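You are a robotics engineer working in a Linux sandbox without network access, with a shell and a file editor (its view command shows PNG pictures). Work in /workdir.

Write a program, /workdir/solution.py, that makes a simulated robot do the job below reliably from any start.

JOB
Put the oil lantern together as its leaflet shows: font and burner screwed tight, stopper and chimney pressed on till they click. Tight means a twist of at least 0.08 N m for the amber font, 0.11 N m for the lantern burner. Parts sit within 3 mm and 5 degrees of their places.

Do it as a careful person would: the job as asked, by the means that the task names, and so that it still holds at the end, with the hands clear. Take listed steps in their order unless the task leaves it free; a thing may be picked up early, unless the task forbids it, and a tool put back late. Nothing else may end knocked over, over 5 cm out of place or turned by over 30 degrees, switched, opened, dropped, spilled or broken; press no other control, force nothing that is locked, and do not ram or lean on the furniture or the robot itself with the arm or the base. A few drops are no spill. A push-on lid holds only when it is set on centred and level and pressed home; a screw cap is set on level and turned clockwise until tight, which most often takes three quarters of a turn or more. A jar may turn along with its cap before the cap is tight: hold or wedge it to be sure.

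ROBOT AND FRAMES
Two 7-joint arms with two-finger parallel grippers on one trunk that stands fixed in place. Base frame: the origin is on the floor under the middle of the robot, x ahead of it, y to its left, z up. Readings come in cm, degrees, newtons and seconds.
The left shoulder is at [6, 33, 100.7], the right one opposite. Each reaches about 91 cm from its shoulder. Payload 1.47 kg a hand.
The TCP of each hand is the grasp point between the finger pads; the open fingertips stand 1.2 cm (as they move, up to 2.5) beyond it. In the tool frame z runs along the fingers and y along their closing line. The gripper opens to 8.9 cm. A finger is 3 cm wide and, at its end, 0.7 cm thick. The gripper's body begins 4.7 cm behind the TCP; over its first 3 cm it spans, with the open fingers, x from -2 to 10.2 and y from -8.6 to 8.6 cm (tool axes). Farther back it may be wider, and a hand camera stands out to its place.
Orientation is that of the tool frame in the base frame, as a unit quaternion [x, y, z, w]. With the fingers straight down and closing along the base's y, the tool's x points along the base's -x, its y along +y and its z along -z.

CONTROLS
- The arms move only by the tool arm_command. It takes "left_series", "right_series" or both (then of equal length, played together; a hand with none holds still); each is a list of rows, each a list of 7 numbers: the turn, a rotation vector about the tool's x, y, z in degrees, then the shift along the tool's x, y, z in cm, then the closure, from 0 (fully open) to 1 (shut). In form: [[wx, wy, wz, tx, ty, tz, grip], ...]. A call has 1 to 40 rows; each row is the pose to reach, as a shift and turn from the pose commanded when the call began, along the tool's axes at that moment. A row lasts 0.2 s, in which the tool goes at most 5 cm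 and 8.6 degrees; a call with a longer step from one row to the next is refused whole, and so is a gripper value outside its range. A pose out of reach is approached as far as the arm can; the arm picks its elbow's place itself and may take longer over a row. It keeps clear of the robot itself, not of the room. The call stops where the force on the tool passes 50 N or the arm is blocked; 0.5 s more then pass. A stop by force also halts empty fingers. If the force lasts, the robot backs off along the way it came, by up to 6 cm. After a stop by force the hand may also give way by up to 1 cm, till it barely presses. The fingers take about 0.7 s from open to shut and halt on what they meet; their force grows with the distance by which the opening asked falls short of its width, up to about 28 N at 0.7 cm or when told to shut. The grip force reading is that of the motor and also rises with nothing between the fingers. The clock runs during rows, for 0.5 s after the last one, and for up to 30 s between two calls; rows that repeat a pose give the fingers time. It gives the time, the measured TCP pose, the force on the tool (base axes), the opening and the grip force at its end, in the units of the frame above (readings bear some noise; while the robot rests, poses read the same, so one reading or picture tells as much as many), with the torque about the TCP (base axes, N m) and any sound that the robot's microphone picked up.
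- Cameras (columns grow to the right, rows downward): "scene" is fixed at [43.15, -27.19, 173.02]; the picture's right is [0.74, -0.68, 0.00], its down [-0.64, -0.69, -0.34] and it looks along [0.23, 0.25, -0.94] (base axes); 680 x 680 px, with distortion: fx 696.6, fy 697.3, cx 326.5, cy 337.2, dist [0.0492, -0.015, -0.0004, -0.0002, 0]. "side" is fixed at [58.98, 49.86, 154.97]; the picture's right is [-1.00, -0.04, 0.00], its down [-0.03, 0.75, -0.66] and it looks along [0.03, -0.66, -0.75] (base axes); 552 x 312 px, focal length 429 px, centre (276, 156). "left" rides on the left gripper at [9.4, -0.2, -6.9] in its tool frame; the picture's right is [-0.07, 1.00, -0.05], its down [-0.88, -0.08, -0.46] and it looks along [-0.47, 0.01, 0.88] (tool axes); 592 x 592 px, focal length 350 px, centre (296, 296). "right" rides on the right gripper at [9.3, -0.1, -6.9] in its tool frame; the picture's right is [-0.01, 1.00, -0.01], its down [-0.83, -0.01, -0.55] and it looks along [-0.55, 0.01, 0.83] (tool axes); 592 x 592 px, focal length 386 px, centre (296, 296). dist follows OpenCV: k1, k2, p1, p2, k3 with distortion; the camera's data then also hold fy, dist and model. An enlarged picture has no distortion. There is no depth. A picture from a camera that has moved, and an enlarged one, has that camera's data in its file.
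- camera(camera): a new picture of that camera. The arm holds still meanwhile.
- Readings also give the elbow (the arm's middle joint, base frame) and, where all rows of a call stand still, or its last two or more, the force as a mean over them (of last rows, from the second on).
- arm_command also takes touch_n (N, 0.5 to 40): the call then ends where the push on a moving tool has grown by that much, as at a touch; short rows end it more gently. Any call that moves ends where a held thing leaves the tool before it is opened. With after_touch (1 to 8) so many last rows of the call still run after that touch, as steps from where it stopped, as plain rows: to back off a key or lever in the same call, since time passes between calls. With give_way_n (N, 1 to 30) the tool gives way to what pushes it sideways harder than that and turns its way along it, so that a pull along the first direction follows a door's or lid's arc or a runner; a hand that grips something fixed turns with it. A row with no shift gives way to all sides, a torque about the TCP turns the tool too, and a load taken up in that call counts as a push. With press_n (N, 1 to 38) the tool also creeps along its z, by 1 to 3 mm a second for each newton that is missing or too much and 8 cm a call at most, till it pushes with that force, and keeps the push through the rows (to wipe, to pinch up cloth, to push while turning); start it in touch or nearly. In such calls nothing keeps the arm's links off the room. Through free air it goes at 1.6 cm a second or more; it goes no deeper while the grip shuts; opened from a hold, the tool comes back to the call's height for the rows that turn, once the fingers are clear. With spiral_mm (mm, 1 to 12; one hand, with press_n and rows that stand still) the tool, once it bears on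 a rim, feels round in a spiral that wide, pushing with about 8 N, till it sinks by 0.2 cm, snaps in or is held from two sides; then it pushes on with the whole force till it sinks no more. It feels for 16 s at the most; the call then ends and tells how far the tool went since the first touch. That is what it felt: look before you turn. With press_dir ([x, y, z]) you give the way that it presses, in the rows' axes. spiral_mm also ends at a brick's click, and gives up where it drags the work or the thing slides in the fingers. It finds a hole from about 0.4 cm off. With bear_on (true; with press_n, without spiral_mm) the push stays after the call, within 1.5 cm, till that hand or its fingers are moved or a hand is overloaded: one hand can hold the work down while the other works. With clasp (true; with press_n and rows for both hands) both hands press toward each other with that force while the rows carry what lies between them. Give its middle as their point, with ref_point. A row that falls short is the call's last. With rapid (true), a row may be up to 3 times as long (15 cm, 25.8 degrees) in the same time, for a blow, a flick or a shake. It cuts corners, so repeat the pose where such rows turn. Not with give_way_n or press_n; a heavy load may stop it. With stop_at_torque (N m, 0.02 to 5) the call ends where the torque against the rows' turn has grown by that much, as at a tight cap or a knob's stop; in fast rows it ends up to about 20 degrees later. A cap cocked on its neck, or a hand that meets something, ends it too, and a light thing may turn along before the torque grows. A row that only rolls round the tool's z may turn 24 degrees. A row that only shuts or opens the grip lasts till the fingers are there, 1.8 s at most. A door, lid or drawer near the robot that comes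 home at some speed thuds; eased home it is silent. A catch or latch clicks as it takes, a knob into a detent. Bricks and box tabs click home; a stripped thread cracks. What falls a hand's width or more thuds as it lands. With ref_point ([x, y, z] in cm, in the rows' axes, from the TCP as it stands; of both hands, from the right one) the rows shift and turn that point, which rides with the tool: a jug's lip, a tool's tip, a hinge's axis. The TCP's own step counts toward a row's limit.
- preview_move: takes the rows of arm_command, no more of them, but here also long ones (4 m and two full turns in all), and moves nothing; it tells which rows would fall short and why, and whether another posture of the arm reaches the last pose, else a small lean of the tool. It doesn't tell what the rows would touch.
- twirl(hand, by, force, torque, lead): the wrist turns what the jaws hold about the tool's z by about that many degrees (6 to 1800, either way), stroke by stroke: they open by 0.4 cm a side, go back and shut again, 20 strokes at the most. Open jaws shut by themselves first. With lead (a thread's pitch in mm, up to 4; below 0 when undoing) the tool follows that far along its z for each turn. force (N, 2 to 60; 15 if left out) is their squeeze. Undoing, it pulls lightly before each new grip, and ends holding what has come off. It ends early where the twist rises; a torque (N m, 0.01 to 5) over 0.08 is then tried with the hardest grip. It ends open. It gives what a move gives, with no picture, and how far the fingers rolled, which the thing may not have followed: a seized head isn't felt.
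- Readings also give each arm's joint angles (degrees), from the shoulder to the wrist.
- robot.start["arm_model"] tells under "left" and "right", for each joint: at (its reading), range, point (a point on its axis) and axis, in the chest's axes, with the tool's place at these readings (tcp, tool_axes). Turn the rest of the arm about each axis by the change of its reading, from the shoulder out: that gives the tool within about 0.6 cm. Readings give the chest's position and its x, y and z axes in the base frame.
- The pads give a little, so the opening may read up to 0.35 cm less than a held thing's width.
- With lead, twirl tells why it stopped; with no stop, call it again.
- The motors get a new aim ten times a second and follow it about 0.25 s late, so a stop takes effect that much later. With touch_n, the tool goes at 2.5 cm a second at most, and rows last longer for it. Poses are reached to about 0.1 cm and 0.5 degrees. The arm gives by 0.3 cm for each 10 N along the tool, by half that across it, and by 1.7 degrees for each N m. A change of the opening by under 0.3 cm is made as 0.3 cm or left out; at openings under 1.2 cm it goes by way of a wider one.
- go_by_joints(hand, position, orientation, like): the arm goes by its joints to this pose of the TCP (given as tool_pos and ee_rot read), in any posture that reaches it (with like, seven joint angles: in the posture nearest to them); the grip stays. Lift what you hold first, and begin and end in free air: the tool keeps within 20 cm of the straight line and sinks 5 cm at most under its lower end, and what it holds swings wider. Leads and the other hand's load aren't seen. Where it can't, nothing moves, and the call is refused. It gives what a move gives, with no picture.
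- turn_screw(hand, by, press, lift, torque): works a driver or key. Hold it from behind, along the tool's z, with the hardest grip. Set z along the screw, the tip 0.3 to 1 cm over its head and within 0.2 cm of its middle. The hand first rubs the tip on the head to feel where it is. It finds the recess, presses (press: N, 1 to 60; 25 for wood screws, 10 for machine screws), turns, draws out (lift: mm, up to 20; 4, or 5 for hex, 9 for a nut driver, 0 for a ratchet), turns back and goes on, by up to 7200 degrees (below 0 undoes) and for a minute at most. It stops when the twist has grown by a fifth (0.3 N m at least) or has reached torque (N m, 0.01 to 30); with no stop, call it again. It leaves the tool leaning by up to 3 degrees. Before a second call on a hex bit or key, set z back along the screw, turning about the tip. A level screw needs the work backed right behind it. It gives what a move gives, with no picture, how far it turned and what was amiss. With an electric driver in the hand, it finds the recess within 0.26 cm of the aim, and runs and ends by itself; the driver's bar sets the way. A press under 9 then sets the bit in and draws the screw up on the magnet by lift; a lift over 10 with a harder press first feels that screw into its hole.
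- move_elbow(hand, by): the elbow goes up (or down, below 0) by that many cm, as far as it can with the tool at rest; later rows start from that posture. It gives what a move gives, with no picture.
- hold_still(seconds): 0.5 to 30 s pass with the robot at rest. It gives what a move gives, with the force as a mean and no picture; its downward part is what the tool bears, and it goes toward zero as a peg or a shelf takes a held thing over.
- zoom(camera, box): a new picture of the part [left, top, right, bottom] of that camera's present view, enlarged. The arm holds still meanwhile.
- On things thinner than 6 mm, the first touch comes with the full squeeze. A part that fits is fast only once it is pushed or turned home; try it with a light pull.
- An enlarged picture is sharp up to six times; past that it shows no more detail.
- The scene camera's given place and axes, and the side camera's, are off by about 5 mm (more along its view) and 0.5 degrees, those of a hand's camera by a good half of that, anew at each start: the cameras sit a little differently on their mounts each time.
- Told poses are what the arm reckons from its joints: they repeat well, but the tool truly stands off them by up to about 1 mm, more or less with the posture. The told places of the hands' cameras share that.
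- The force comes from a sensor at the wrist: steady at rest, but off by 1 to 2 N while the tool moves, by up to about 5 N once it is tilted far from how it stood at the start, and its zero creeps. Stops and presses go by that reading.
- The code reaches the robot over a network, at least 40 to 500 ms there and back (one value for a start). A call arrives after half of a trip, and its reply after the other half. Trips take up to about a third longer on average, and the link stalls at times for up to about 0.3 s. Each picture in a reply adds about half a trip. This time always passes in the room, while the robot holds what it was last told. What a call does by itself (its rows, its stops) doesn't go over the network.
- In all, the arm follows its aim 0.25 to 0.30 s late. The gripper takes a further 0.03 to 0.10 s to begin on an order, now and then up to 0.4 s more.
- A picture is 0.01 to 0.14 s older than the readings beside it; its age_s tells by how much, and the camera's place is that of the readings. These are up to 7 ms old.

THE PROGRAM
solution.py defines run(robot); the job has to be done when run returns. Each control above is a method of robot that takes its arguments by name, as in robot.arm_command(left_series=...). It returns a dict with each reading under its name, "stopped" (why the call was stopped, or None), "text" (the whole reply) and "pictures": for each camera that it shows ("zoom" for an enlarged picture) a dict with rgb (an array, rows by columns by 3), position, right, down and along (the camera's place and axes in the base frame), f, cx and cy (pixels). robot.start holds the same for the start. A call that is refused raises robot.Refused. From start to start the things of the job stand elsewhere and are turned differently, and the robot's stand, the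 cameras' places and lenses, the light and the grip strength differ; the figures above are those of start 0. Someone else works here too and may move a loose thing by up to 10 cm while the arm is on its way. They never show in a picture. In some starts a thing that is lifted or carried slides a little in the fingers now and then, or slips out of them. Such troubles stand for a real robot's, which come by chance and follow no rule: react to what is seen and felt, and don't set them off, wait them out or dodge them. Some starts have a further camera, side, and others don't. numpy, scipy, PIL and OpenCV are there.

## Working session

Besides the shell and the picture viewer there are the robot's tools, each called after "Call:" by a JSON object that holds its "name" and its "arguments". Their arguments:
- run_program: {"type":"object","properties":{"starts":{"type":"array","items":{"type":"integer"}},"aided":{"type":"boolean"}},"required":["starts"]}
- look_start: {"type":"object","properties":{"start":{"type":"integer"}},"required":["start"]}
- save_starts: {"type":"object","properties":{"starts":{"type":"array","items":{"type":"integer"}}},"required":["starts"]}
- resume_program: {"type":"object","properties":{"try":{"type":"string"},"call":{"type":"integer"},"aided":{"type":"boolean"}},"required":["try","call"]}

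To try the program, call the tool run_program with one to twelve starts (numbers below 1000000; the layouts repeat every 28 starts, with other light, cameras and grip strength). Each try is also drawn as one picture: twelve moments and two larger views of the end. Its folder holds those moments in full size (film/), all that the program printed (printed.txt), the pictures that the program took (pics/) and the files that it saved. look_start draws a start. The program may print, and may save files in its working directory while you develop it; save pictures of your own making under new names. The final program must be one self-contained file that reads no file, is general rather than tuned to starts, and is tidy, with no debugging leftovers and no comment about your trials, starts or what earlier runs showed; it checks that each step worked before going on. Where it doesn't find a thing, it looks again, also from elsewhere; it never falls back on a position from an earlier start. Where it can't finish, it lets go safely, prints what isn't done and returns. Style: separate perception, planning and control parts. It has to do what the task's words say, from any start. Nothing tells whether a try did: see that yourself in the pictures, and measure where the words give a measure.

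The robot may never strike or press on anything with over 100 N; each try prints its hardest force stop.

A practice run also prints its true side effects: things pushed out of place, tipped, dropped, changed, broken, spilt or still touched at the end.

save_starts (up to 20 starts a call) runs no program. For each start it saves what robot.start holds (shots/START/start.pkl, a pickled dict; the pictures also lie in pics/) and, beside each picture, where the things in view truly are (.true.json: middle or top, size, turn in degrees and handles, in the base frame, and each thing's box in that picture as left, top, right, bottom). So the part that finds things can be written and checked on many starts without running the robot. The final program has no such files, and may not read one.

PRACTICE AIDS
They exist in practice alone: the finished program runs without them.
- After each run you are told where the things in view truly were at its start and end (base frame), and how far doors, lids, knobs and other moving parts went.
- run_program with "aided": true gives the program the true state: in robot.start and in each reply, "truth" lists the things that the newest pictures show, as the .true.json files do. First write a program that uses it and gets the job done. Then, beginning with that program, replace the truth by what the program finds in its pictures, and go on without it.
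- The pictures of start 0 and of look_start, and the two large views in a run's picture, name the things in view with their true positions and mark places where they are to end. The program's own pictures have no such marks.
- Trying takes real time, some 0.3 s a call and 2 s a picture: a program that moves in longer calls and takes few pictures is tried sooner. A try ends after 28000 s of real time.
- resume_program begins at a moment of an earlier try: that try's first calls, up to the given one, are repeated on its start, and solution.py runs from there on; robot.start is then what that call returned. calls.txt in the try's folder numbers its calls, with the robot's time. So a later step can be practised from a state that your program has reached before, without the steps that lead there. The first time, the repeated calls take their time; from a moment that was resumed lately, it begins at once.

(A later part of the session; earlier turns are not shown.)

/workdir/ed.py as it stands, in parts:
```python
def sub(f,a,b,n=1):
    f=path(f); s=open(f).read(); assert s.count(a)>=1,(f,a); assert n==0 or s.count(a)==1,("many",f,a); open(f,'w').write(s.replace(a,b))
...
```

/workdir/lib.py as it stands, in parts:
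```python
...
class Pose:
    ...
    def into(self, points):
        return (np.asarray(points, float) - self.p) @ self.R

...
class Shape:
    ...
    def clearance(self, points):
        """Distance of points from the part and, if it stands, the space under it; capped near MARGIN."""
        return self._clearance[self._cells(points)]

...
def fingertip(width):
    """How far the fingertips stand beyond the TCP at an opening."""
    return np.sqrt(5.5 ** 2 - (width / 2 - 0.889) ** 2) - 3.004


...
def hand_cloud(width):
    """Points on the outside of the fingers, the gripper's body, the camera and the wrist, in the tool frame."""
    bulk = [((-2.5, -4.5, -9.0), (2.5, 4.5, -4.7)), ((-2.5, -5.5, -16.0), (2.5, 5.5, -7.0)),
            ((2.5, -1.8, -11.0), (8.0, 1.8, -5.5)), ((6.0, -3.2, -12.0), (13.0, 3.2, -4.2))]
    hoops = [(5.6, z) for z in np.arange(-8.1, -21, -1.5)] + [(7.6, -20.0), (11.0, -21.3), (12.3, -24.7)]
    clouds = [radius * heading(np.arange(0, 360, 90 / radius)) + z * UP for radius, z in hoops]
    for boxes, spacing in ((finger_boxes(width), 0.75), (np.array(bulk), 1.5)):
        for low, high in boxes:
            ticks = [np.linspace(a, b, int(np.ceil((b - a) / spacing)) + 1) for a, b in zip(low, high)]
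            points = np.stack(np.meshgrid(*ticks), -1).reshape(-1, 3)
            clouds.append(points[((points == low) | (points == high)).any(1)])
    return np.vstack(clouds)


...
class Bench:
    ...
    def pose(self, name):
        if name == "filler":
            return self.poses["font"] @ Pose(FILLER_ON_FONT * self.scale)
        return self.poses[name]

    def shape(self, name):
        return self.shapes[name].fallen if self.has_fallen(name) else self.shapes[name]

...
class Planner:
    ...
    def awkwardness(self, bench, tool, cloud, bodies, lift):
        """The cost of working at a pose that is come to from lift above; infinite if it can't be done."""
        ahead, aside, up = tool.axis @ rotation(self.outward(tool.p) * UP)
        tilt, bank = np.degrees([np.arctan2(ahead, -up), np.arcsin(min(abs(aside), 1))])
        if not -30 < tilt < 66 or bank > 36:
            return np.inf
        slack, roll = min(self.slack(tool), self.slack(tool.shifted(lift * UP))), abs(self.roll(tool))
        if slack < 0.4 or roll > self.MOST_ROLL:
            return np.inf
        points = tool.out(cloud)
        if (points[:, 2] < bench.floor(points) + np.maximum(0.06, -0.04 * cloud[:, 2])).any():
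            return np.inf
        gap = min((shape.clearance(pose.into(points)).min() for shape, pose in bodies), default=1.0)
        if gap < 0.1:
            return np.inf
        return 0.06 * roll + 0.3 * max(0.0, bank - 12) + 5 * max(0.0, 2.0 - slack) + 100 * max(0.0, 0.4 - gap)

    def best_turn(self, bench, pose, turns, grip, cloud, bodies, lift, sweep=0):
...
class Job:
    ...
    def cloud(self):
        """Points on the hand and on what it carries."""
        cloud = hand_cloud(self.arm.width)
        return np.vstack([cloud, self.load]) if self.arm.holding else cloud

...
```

```bash
cd /workdir && W=150 ./af 029_8 'INJECT stopper' 70 '!!|RIGHT|TRUE (filler|lantern foot)|^> (stand_up|draw_out|move_lantern|set_on|make_room)'; cat e_inj.py
```

```text
 TRUE filler stopper [64.4, 0.4, 81.2] tilt 0 z [80.5, 82.0]
 TRUE filler stopper [63.5, 1.6, 75.1] tilt 90 z [74.2, 76.0]
!! INJECT stopper 0.48
!! set_on Slipped injected 
> stand_up stopper
!! plan Hemmed there is no way to stand the stopper up 
> make_room stopper
> move_lantern
 TRUE lantern foot [69.3, -14.1, 77.6] tilt 0 z [75.3, 79.9]
 TRUE lantern foot [67.3, -17.5, 76.7] tilt 0 z [74.4, 78.9]
!! move_lantern Slipped a part slipped out of the fingers 
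> stand_up stopper
!! plan Hemmed there is no way to stand the stopper up 
> make_room stopper
> move_lantern
 TRUE lantern foot [67.4, -17.5, 77.6] tilt 0 z [75.4, 79.9]
 TRUE lantern foot [65.8, -20.6, 77.4] tilt 0 z [75.1, 79.7]
 TRUE lantern foot [65.8, -20.6, 76.7] tilt 0 z [74.4, 79.0]
> stand_up stopper
!! plan Hemmed there is no way to stand the stopper up 
> make_room stopper
> draw_out stopper
 TRUE filler stopper [62.5, 0.9, 75.1] tilt 90 z [74.1, 76.0]
> stand_up stopper
!! plan Hemmed there is no way to stand the stopper up 
> make_room stopper
> move_lantern
 TRUE lantern foot [65.8, -20.6, 77.6] tilt 0 z [75.3, 79.9]
 TRUE lantern foot [66.5, -27.4, 77.4] tilt 0 z [75.1, 79.7]
 TRUE lantern foot [66.6, -27.4, 76.7] tilt 0 z [74.4, 79.0]
> stand_up stopper
 RIGHT stopper cost 25.20 10/-12/-69 14/-3/-15 goal [ 78.31 -10.24 75.09] lean 90.00 grip [0.14 0. 2.55]
 RIGHT stopper cost 25.20 10/-12/-69 14/-3/-15 goal [ 78.26 -10.19 75.09] lean 90.00 grip [0.14 0. 2.55]
 TRUE filler stopper [62.5, 0.9, 76.0] tilt 90 z [75.1, 77.0]
 TRUE filler stopper [77.5, -10.2, 76.3] tilt 90 z [75.4, 77.2]
 TRUE filler stopper [77.5, -10.1, 75.1] tilt 90 z [74.1, 76.0]
 TRUE filler stopper [77.5, -9.8, 75.1] tilt 90 z [74.3, 75.8]
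 RIGHT stopper cost 21.89 14/-4/-16 14/-3/-14 goal [76.27 -6.89 75.09] lean 90.00 grip [-0.24 0. 2.45]
 RIGHT stopper cost 72.84 59/-14/-17 -12/16/-54 goal [ 68.61 -16.02 74.46] lean 10.00 grip [-0.41 0. 3.27]
!! reach_down Trouble the arm fell short of its aim 
> stand_up stopper
 RIGHT stopper cost 21.89 12/1/-16 9/-2/-14 goal [76.28 -6.87 75.09] lean 90.00 grip [ 0.17 -0. 2.45]
 RIGHT stopper cost 21.89 16/0/-16 14/-3/-14 goal [76.23 -6.83 75.09] lean 90.00 grip [-0.24 0. 2.45]
 TRUE filler stopper [77.5, -9.8, 76.1] tilt 90 z [75.3, 76.8]
 TRUE filler stopper [75.6, -6.8, 76.4] tilt 89 z [75.7, 77.1]
 TRUE filler stopper [75.6, -6.8, 75.1] tilt 89 z [74.4, 75.8]
 TRUE filler stopper [75.6, -7.0, 75.1] tilt 90 z [74.2, 75.9]
 RIGHT stopper cost 83.68 59/-13/-15 4/-19/103 goal [ 68.52 -16.04 74.46] lean 10.00 grip [-0.41 0. 3.27]
 RIGHT stopper cost 85.68 59/-13/-15 4/-19/103 goal [ 68.48 -16.02 74.46] lean 10.00 grip [-0.41 0. 3.27]
 TRUE filler stopper [75.7, -7.1, 76.1] tilt 90 z [75.2, 76.9]
 TRUE filler stopper [68.5, -15.9, 76.4] tilt 10 z [75.5, 77.3]
 TRUE filler stopper [68.5, -16.0, 75.2] tilt 10 z [74.3, 76.1]
 TRUE filler stopper [68.4, -15.9, 75.2] tilt 0 z [74.4, 76.0]
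> set_on stopper
 TRUE filler stopper [68.4, -15.9, 76.2] tilt 0 z [75.4, 77.0]
 TRUE filler stopper [69.2, -26.2, 87.3] tilt 0 z [86.5, 88.1]
 TRUE filler stopper [69.3, -26.3, 84.9] tilt 0 z [84.1, 85.7]
 TRUE filler stopper [69.3, -26.2, 84.3] tilt 0 z [83.5, 85.1]
> set_on ring
!! INJECT ring 0.23
!! set_on Slipped injected 
> set_on ring
> set_on burner
> set_on wick
> set_on spreader
> set_on chimney
> set_on shade
!! INJECT shade 0.25
!! set_on Slipped injected 
> set_on shade


# ---- development: lets parts go on the way, to practise the recovery
_ot = Job.travel
def _travel(job, *poses, **kw):
    st = [f.name for f in _tb.extract_stack() if f.name != 'w']; n = job.to_do and job.to_do[0]; arm = job.arm
    if 'rng' not in _S: _S['rng'] = np.random.default_rng(int(arm.chest.p[2] * 1000) + int(abs(arm.robot.start['right_tool_pos'][0]) * 100) + SEED); _S['inj'] = dict(INJ)
    rng = _S['rng']
    if st[-2] != 'set_on' or rng.uniform() > _S['inj'].pop(n, 0): return _ot(job, *poses, **kw)
    path = job.planner.carrying(job.bench, arm.tool, job.roll(), poses[0], job.cloud(), 1.4); f = rng.uniform(*SPAN)
    L = np.cumsum([0] + [np.linalg.norm(p.p - q.p) for p, q in zip(path, path[1:])]); k = max(2, int(np.searchsorted(L, f * L[-1] - 1e-6)) + 1)
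    arm.go(path[:k], 2.2); w = arm.width; arm.holding = 0; arm.closure = max(0, 1 - (w + 1.0) / FULL_OPENING)
    t0 = arm.tool; d = path[min(k + 4, len(path) - 1)].p - t0.p; d *= min(1, 6 / (np.linalg.norm(d) + 1e-6))
    arm._play([t0.shifted(d * j / 3) for j in (1, 2, 3)], t0); _log('!! INJECT', n, f); raise Slipped('injected')
Job.travel = _travel
```

```bash
cd /workdir && cat sp.py; W=200 ./af 029_17 '> screw burner' 40 . | sed -E 's/ q [-0-9 ]+/ /'; for r in 022 026 028; do python3 sp.py $r; done
```

```text
from fv import *
import re
for run in sorted(glob.glob('runs/%s*'%sys.argv[1])):
    run=run[5:]; F=fits(run); L=open(f'runs/{run}/log.txt').read()
    def idx(after,pat):
        m=re.search(r'fit\[(\d+)\] '+pat,L[L.index(after):]) if after in L else None; return m and int(m.group(1))
    i,j,k=idx('> check ring','locate ring'),idx('> check stopper','locate stopper'),idx('> check burner','locate burner')
    if not k: continue
    r,s=Pose(*F[i]['pose']),Pose(*F[j]['pose']); a=azimuth_of(s.p-r.p); b=Bench(F[i]['scale'],r); f=loadfit(run,i); g=loadfit(run,k)
    print(run,'planned %d'%((azimuth_of(r.R[:,0])+60-a)%120),'seen %d'%((azimuth_of(find_gap(f['view'],b,r).R[:,0])+60-a)%120),'after burner %d'%((azimuth_of(find_gap(g['view'],b,Pose(np.r_[g['pose'].p[:2],r.p[2]])).R[:,0])+60-a)%120), 'tighten steps',L[L.index('> screw burner'):].count('screw/tighten'))
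 #425 1044.90 unload/shift 3 [ 70.52 -18.77 89.12] F [ 3. -0.2 1.7] M -0.03 w 4.51 
 #426 1046.20 unload/shift 3 [ 70.53 -18.77 89.12] F [ 0. -0.6 2.8] M -0.03 w 4.51 
 #427 1047.40 let_go/open 1 [ 70.52 -18.73 88.95] F [ 0. -0.1 1.3] M -0.01 w 5.63 
 #428 1049.80 let_go/rise 8 [ 70.54 -18.78 91.79] F [-0.1 -0. 0.6] M -0.02 w 5.63 
> screw burner
 fit[137] locate burner share 0.94 [ 70.54 -18.67 84.18] d [-0.12 0.08 0.05] lean 0.15
> reach_down [ 70.54 -18.68 89.26]
 #430 1054.40 _travel/travel 17 [ 70.59 -18.7 91.12] F [-0.1 0.1 0.7] M -0.02 w 5.63 
 #431 1056.70 reach_down/settle 8 [ 70.53 -18.61 91.21] F [-0.1 0. 0.6] M -0.01 w 5.63 
 #432 1059.10 reach_down/settle 8 [ 70.52 -18.71 91.1 ] F [-0.1 0.1 0.5] M -0.02 w 5.63 
 #433 1061.20 reach_down/lower 7 [ 70.59 -18.67 89.32] F [-0.1 0.1 0.8] M -0.01 w 5.63 
 TRUE filler stopper [72.5, -16.6, 83.7] tilt 0 z [82.9, 84.5]
 TRUE lantern burner [70.9, -18.9, 86.4] tilt 0 z [83.8, 89.0]
 #434 1122.30 screw/twirl [ 70.54 -18.82 89.07] F [ 0.1 0.1 -0.1] M -0.01 w 6.80 fingers rolled: 756.0 strokes: 7 stopped: the twist at the wrist rose to the torque asked for
 #435 1124.60 persist/screw 8 [ 70.54 -18.86 89.12] F [-0.1 -0.1 -0.3] M -0.01 w 6.80 
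 #436 1126.40 screw/grip 3 [ 70.52 -18.82 89.12] F [0. 0.1 0. ] M -0.01 w 4.65 
 #437 1127.80 press/shift 3 [ 70.53 -18.82 89.12] F [-2.5 -0.6 5.2] M -0.02 w 4.65 
 #438 1129.10 press/shift 3 [ 70.53 -18.82 89.12] F [-4.8 -1.2 9.1] M -0.03 w 4.65 
 #439 1130.50 press/shift 3 [ 70.51 -18.82 89.11] F [-2.5 -1.1 10.4] M -0.02 w 4.65 
 #440 1131.80 press/shift 3 [ 70.51 -18.83 89.11] F [-1.3 -0.3 11.1] M -0.03 w 4.65 
 #441 1133.20 screw/tighten 3 [ 70.5 -18.83 89.11] F [-1.6 -0.3 11.1] M 0.13 w 4.65 
 #442 1134.60 screw/tighten 3 [ 70.5 -18.83 89.11] F [-1.6 -0.2 11.2] M 0.12 w 4.65 
 #443 1135.90 screw/tighten 3 [ 70.5 -18.83 89.11] F [-1.5 -0.2 11.2] M 0.12 w 4.65 
 #444 1137.30 screw/tighten 3 [ 70.5 -18.82 89.1 ] F [-1.2 -0.2 11. ] M 0.11 w 4.65 
 #445 1138.60 screw/tighten 3 [ 70.5 -18.82 89.08] F [-1.1 -0.5 10.8] M 0.17 w 4.59 
 #446 1140.00 screw/tighten 3 [ 70.52 -18.82 89.04] F [ 0. -0.4 9.6] M 0.15 w 4.59 
 #447 1141.40 screw/tighten 3 [ 70.52 -18.84 89. ] F [-0.2 -0.4 9.4] M 0.10 w 4.56 
 #448 1143.50 screw/tighten 7 [ 70.5 -18.8 88.92] F [-0.2 0.1 8.5] M 0.03 w 4.56 
 #449 1145.70 screw/tighten 7 [ 70.48 -18.8 88.88] F [0.3 0.1 8.5] M 0.19 w 4.51 
 TIGHT True 0.19
 #450 1147.00 unload/shift 3 [ 70.47 -18.82 88.88] F [3.3 0.8 2.2] M 0.06 w 4.51 
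 #451 1148.40 unload/shift 3 [ 70.47 -18.82 88.88] F [2.6 0.2 1.9] M 0.05 w 4.51 
 #452 1149.70 unload/shift 3 [ 70.48 -18.82 88.88] F [2.2 1.2 1.8] M 0.00 w 4.51 
 #453 1151.10 unload/shift 3 [ 70.49 -18.82 88.88] F [0.4 0.3 1.1] M 0.00 w 4.51 
 #454 1152.40 unload/shift 3 [ 70.49 -18.82 88.88] F [-0.1 0. 0.3] M 0.02 w 4.51 
 #455 1153.60 screw/open 1 [ 70.49 -18.81 88.87] F [-0.1 0. 0.2] M -0.01 w 5.71 
 #456 1156.00 screw/rise 8 [ 70.5 -18.81 91.79] F [ 0.1 -0. 0. ] M -0.02 w 5.71 
> check burner
 fit[138] locate burner share 0.90 [ 70.53 -18.81 83.88] d [-0.01 -0.13 -0.05] lean 0.08
> fit wick
022_start10 planned 45 seen 44 after burner 36 tighten steps 8
022_start12 planned 90 seen 90 after burner 77 tighten steps 5
022_start13 planned 88 seen 89 after burner 79 tighten steps 10
022_start14 planned 99 seen 99 after burner 83 tighten steps 9
022_start15 planned 27 seen 25 after burner 18 tighten steps 6
022_start16 planned 43 seen 42 after burner 37 tighten steps 6
022_start17 planned 60 seen 61 after burner 117 tighten steps 11
022_start18 planned 89 seen 90 after burner 76 tighten steps 4
022_start20 planned 73 seen 74 after burner 63 tighten steps 4
022_start21 planned 31 seen 33 after burner 15 tighten steps 7
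022_start22 planned 89 seen 90 after burner 87 tighten steps 5
022_start23 planned 29 seen 27 after burner 25 tighten steps 4
026_start101 planned 45 seen 47 after burner 27 tighten steps 6
026_start102 planned 88 seen 88 after burner 73 tighten steps 5
026_start103 planned 44 seen 42 after burner 28 tighten steps 8
026_start104 planned 88 seen 87 after burner 88 tighten steps 7
026_start106 planned 89 seen 91 after burner 88 tighten steps 6
026_start107 planned 92 seen 93 after burner 85 tighten steps 6
026_start108 planned 27 seen 27 after burner 24 tighten steps 9
026_start109 planned 46 seen 45 after burner 28 tighten steps 12
026_start110 planned 27 seen 25 after burner 23 tighten steps 9
026_start111 planned 91 seen 90 after burner 81 tighten steps 6
028_start0 planned 110 seen 111 after burner 107 tighten steps 19
028_start13 planned 28 seen 30 after burner 20 tighten steps 5
028_start14 planned 89 seen 87 after burner 78 tighten steps 8
028_start16 planned 24 seen 23 after burner 19 tighten steps 6
028_start7 planned 28 seen 30 after burner 28 tighten steps 9
028_start9 planned 45 seen 43 after burner 17 tighten steps 8
```

```bash
cd /workdir && for s in 029_15 029_17 022_17; do echo $s; W=120 ./af $s '> check stopper' 60 'TRUE (filler|lantern foot|shade ring)|> screw|> check|twirl|TIGHT' | head -16; grep -E 'TRUE filler|> check (stopper|ring)' runs/${s/_/_start}/log.txt | tail -5;  done
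```

```text
029_15
> check stopper
 TRUE shade ring [56.9, -18.1, 77.6] tilt 0 z [75.7, 79.5]
 TRUE shade ring [57.4, -18.0, 79.4] tilt 0 z [77.5, 81.4]
 TRUE shade ring [57.2, -17.5, 76.7] tilt 1 z [74.6, 78.7]
 TRUE shade ring [57.2, -17.6, 77.6] tilt 0 z [75.7, 79.5]
 TRUE shade ring [65.8, -17.0, 89.3] tilt 0 z [87.4, 91.2]
 TRUE shade ring [68.9, -13.0, 87.7] tilt 0 z [85.8, 89.6]
 TRUE shade ring [68.9, -13.0, 87.1] tilt 0 z [85.2, 89.1]
> check ring
 TRUE lantern foot [68.9, -12.8, 77.1] tilt 0 z [74.8, 79.3]
 TRUE shade ring [68.9, -12.8, 87.1] tilt 0 z [85.3, 89.0]
> screw burner
 #295 617.10 screw/twirl [ 68.83 -12.76 89.94] F [ 0. -0.1 -0.1] M 0.01 w 6.98 q 18 42 -1 66 0 70 78 fingers rolled: 800
 #302 644.00 screw/twirl [ 68.75 -12.84 89.87] F [ 0.1 0.1 -0.2] M 0.00 w 7.06 q 18 41 -1 68 1 69 69 fingers rolled: 62.
 TIGHT True 0.36
> check burner
> check stopper
> check ring
      TRUE filler stopper [70.6, -15.4, 85.5] tilt 0 z [84.7, 86.3]
      TRUE filler stopper [62.1, -20.4, 85.3] tilt 0 z [84.5, 86.1]
      TRUE filler stopper [62.2, -20.5, 84.6] tilt 0 z [83.8, 85.4]
029_17
> check stopper
 TRUE shade ring [57.7, -17.2, 76.8] tilt 0 z [75.0, 78.7]
 TRUE shade ring [59.1, -18.0, 83.4] tilt 0 z [81.5, 85.2]
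 TRUE shade ring [57.1, -17.7, 75.9] tilt 1 z [74.0, 77.9]
 TRUE shade ring [57.0, -17.8, 76.8] tilt 0 z [75.0, 78.7]
 TRUE shade ring [68.0, -21.9, 88.8] tilt 0 z [86.9, 90.6]
 TRUE shade ring [70.5, -18.7, 86.7] tilt 0 z [84.9, 88.6]
 TRUE shade ring [70.6, -18.7, 86.2] tilt 0 z [84.3, 88.0]
> check ring
> screw burner
 TRUE filler stopper [72.5, -16.6, 83.7] tilt 0 z [82.9, 84.5]
 #434 1122.30 screw/twirl [ 70.54 -18.82 89.07] F [ 0.1 0.1 -0.1] M -0.01 w 6.80 q 3 43 14 68 -10 69 -5 fingers rolled: 
 TIGHT True 0.19
> check burner
 TRUE lantern foot [70.5, -18.8, 77.2] tilt 0 z [75.0, 79.5]
 TRUE shade ring [70.5, -18.8, 87.1] tilt 0 z [85.2, 88.9]
> check ring
      TRUE filler stopper [72.5, -16.6, 83.7] tilt 0 z [82.9, 84.5]
      TRUE filler stopper [72.7, -16.8, 84.6] tilt 0 z [83.8, 85.4]
      TRUE filler stopper [67.7, -17.4, 84.4] tilt 0 z [83.6, 85.2]
      TRUE filler stopper [67.7, -17.4, 83.7] tilt 0 z [82.9, 84.5]
022_17
> check stopper
 TRUE shade ring [57.6, -17.2, 76.9] tilt 0 z [75.0, 78.7]
 TRUE shade ring [66.9, -19.9, 88.7] tilt 0 z [86.8, 90.5]
 TRUE shade ring [70.5, -18.4, 86.8] tilt 0 z [85.0, 88.7]
 TRUE shade ring [70.5, -18.3, 86.2] tilt 0 z [84.3, 88.0]
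> check ring
> screw burner
 #195 481.40 screw/twirl [ 70.54 -18.36 88.97] F [-0.2 0.1 -0. ] M 0.00 w 6.83 j7 5 fingers rolled: 756.0 strokes: 7 sto
 TIGHT True 0.27
> check burner
 TRUE lantern foot [70.6, -18.3, 77.1] tilt 0 z [74.8, 79.4]
 TRUE shade ring [70.5, -18.3, 87.0] tilt 0 z [85.1, 88.9]
 TRUE filler stopper [73.2, -17.1, 84.5] tilt 0 z [83.7, 85.3]
 TRUE lantern foot [65.5, -19.5, 77.0] tilt 0 z [74.7, 79.3]
 TRUE shade ring [65.5, -19.5, 86.8] tilt 0 z [85.0, 88.7]
 TRUE filler stopper [68.2, -18.3, 84.4] tilt 0 z [83.6, 85.1]
> check stopper
> check ring
      TRUE filler stopper [73.2, -17.1, 84.5] tilt 0 z [83.7, 85.3]
      TRUE filler stopper [68.2, -18.3, 84.4] tilt 0 z [83.6, 85.1]
      TRUE filler stopper [68.3, -18.3, 83.7] tilt 0 z [82.9, 84.5]
```

```bash
cd /workdir && for s in 029_15 029_17 022_17; do echo $s; W=140 ./af $s '> check stopper' 60 'locate stopper|locate ring' | head -4 | sed -n '1p;$p'; done; cat fv.py | head -30
```

```text
029_15
 fit[64] locate stopper share 0.76 [ 70.97 -15.1 83.9 ] d [ 0.05 0.06 -0.08] lean 0.22
 fit[84] locate ring share 0.80 [ 68.84 -12.91 85.3 ] d [-0.02 -0. -0.06] lean 0.02
029_17
 fit[112] locate stopper share 0.75 [ 72.49 -16.41 83.02] d [ 0.11 0.05 -0.07] lean 0.47
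 fit[131] locate ring share 0.83 [ 70.58 -18.7 84.37] d [ 0.01 -0.02 -0.01] lean 0.06
022_17
 fit[34] locate stopper share 0.70 [ 73.06 -16.73 83.04] d [ 0.01 -0. -0.1 ] lean 0.56
 fit[60] locate ring share 0.70 [ 65.6 -19.49 84.39] d [ 0.01 0.05 -0. ] lean 0.00
"""fv.py run:idx ... -> draws the logged fits; importable: loadfit(run,idx)"""
import sys,glob,pickle,zlib,functools
from lib import *
from ds import sheet
@functools.lru_cache(None)
def fits(run): return pickle.load(open(glob.glob(f'runs/{run}')[0]+'/fits.pkl','rb'))
@functools.lru_cache(None)
def crcs(run): return {zlib.crc32(cv2.imread(f)[:,:,::-1].tobytes()):f for f in glob.glob(f'runs/{run}/pics/*.png')}
@functools.lru_cache(None)
def shp(n,k): return Shape(k,**KIT[n])
def loadfit(run,i):
    f=dict(fits(run)[i]); R=f['cam'][1]
    pic=dict(rgb=cv2.imread(crcs(run)[f['crc']])[:,:,::-1].copy(),position=f['cam'][0],right=R[:,0],down=R[:,1],along=R[:,2],f=f['f'],cx=f['c'][0]+.5,cy=f['c'][1]+.5)
    f['view']=View(pic,Pose(np.zeros(3)),f['hand'] and (Pose(*f['hand'][0]),f['hand'][1])); k=round(f['scale'],4)
    f['shape']=shp(f['name'],k).fallen if f.get('fallen') else shp(f['name'],k); f['guesses']=[Pose(*g) for g in f['guesses']]; f['others']=[(shp(n,k),Pose(*p)) for n,p in f['others']]; f['pose']=Pose(*f['pose']); return f
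def draw(f,pose=None,text=''):
    v=f['view']; im=v.rgb[:,:,::-1].copy(); pose=pose or f['pose']
    for u in v.project(pose.out(v.visible_edges(f['shape'],pose,f['others'])[0])): cv2.circle(im,tuple(int(x) for x in np.round(u*16)),22,(255,0,255),-1,cv2.LINE_AA,4)
    cv2.putText(im,text or '%s %s %.2f'%(f['by'],f['name'],f['share']),(5,28),0,.9,(0,255,0),2); return im
if __name__=='__main__':
    ims=[]
    for a in sys.argv[3:]:
        r,I=a.split(':'); r=r.replace('_','_start')
        ims+=[draw(loadfit(r,int(i))) for i in I.split(',')]
    sheet(ims,int(sys.argv[1]),int(sys.argv[2]))
```

```bash
cd /workdir && a=$(./af 029_15 '> check burner' 1 'locate burner' | grep -oE '[0-9]+' | head -1); python3 fv.py 4 400 029_17:131,137,138 029_15:84,$((a-2)),$((a-1)),$a
```

```text
(no output)
```

View /workdir/v/a.png

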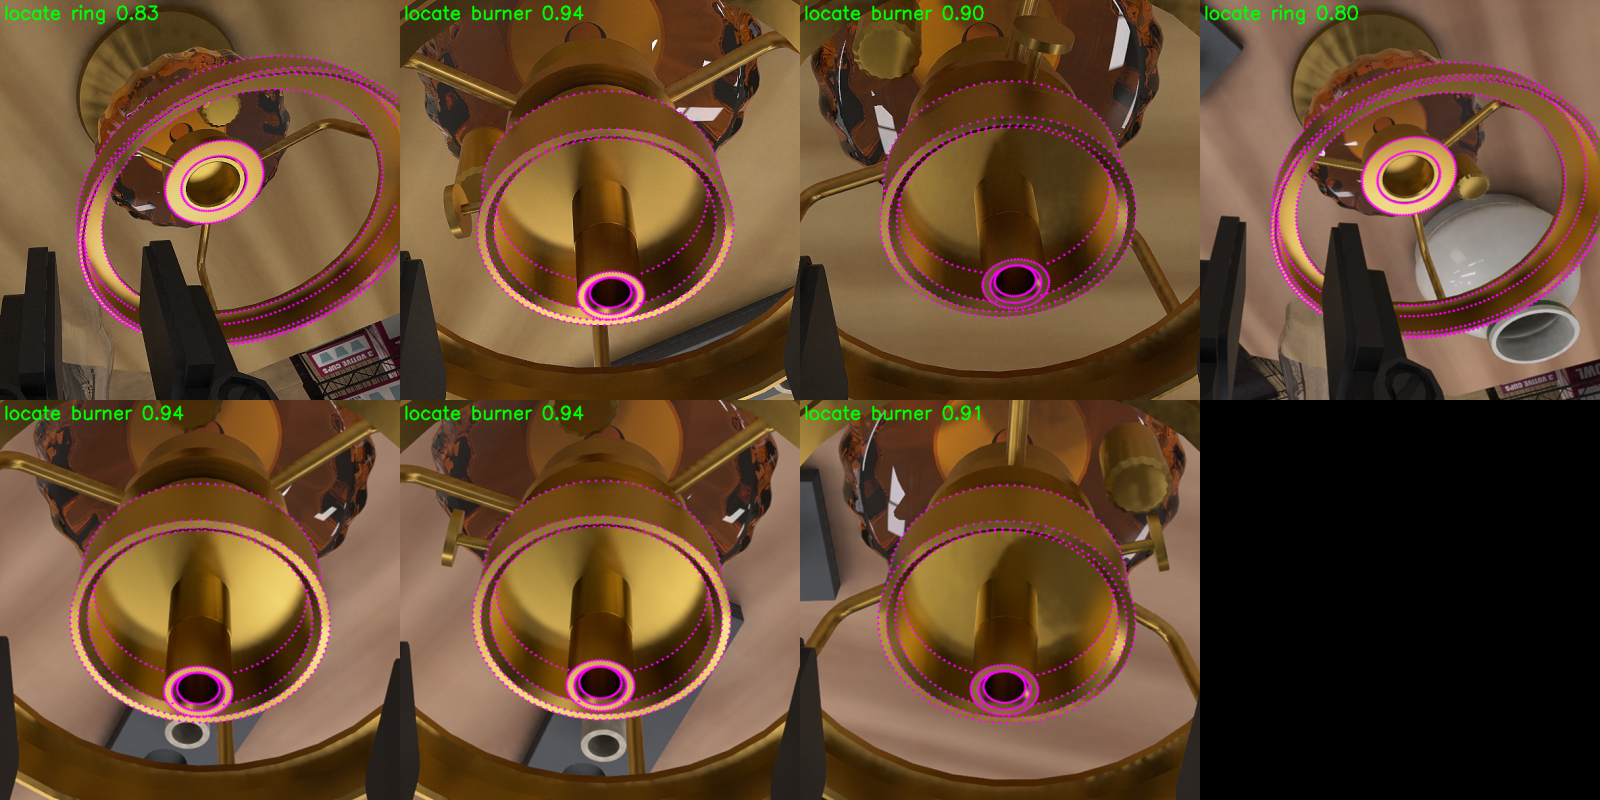

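```bash
cd /workdir && cat ed.py && python3 - <<'EOF'
from ed import *
sub('b','''    bulk = [((-2.5, -4.5, -9.0), (2.5, 4.5, -4.7)), ((-2.5, -5.5, -16.0), (2.5, 5.5, -7.0)),
            ((2.5, -1.8, -11.0), (8.0, 1.8, -5.5)), ((6.0, -3.2, -12.0), (13.0, 3.2, -4.2))]
''','''    elbow = 5.5 + 0.39 * width
    bulk = [((-1.2, -elbow, -9.5), (1.2, elbow, fingertip(width) - 6.0)), ((-2.5, -5.5, -16.0), (2.5, 5.5, -4.7)),
            ((-3.4, -3.5, -9.0), (3.4, 3.5, -6.3)), ((2.5, -1.8, -11.0), (8.0, 1.8, -5.5)),
            ((6.0, -3.2, -12.0), (13.0, 3.2, -4.2))]
''')
sub('f','''        gap = min((shape.clearance(pose.into(points)).min() for shape, pose in bodies), default=1.0)
        if gap < 0.1:
            return np.inf
        return 0.06 * roll + 0.3 * max(0.0, bank - 12) + 5 * max(0.0, 2.0 - slack) + 100 * max(0.0, 0.4 - gap)
''','''        gaps = np.min([shape.clearance(pose.into(points)) for shape, pose in bodies] or [points[:, 2]], axis=0)
        if gaps.min() < 0.1:
            return np.inf
        crowding = 100 * max(0.0, 0.4 - gaps.min()) + 8 * max(0.0, 1.3 - gaps[cloud[:, 2] < -2.5].min())
        return 0.06 * roll + 0.3 * max(0.0, bank - 12) + 5 * max(0.0, 2.0 - slack) + crowding
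''')
EOF
cat nf.py; ./build
```

```text
def sub(f,a,b,n=1):
    f=path(f); s=open(f).read(); assert s.count(a)>=1,(f,a); assert n==0 or s.count(a)==1,("many",f,a); open(f,'w').write(s.replace(a,b))
def between(f,a,b,new):
    f=path(f); s=open(f).read(); i=s.index(a); j=s.index(b,i+1) if b else len(s); open(f,'w').write(s[:i]+new+s[j:])
def path(f):
    import glob
    return glob.glob('src/'+f+'_*.py')[0] if len(f)==1 else f
from pl import *
def one(s):
    o=''
    for n in list(PARTS)[1:]:
        b,P=mk(s,n)
        if n=='ring':
            c=[]
            for a in (-80,-40,0,40,80):
                b.poses['font']=facing(b.poses['font'],P.outward(b.poses['font'].p)+a); b.poses['ring']=facing(b.poses['ring'],s*37+a*.7); c.append(P.fitting(b,n).cost)
            o+=' r%d'%max(c); continue
        try: o+=' %d'%P.fitting(b,n).cost
        except Trouble: o+=' X'+n
    return '%d:'%s+o
with mp.Pool(2) as Q: print(' | '.join(Q.map(one,range(28))))
```

```bash
cd /workdir && time python3 nf.py
```

```text
0: 40 4 r3 4 10 0 0 3 | 1: 33 5 r2 4 12 0 0 10 | 2: 32 5 r6 4 11 0 0 10 | 3: 30 6 r3 6 12 0 0 7 | 4: 5 4 r3 4 8 0 0 28 | 5: 5 0 r3 4 9 0 0 15 | 6: 44 4 r5 4 8 5 0 9 | 7: 27 5 r5 4 8 0 0 9 | 8: 5 4 r3 5 11 1 0 16 | 9: 35 10 r3 4 8 0 0 10 | 10: 26 9 r4 5 9 0 0 10 | 11: 27 3 r3 4 11 1 0 9 | 12: 5 3 r3 8 11 0 0 16 | 13: 40 8 r5 8 12 0 0 7 | 14: 34 15 r5 9 10 0 0 10 | 15: 21 4 r5 6 10 1 0 3 | 16: 37 4 r3 7 12 0 0 6 | 17: 4 3 r4 6 10 0 0 27 | 18: 25 5 r5 7 16 0 0 5 | 19: 27 6 r4 4 11 0 0 9 | 20: 10 5 r3 5 11 0 0 8 | 21: 23 4 r6 5 10 2 0 8 | 22: 31 3 r4 4 10 0 0 8 | 23: 16 4 r4 6 9 0 0 10 | 24: 20 5 r4 7 12 1 0 3 | 25: 5 5 r4 4 9 0 0 18 | 26: 42 15 r4 9 7 1 0 10 | 27: 19 2 r4 7 13 0 0 2
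real	0m20.776s
user	0m35.571s
sys	0m0.886s
```

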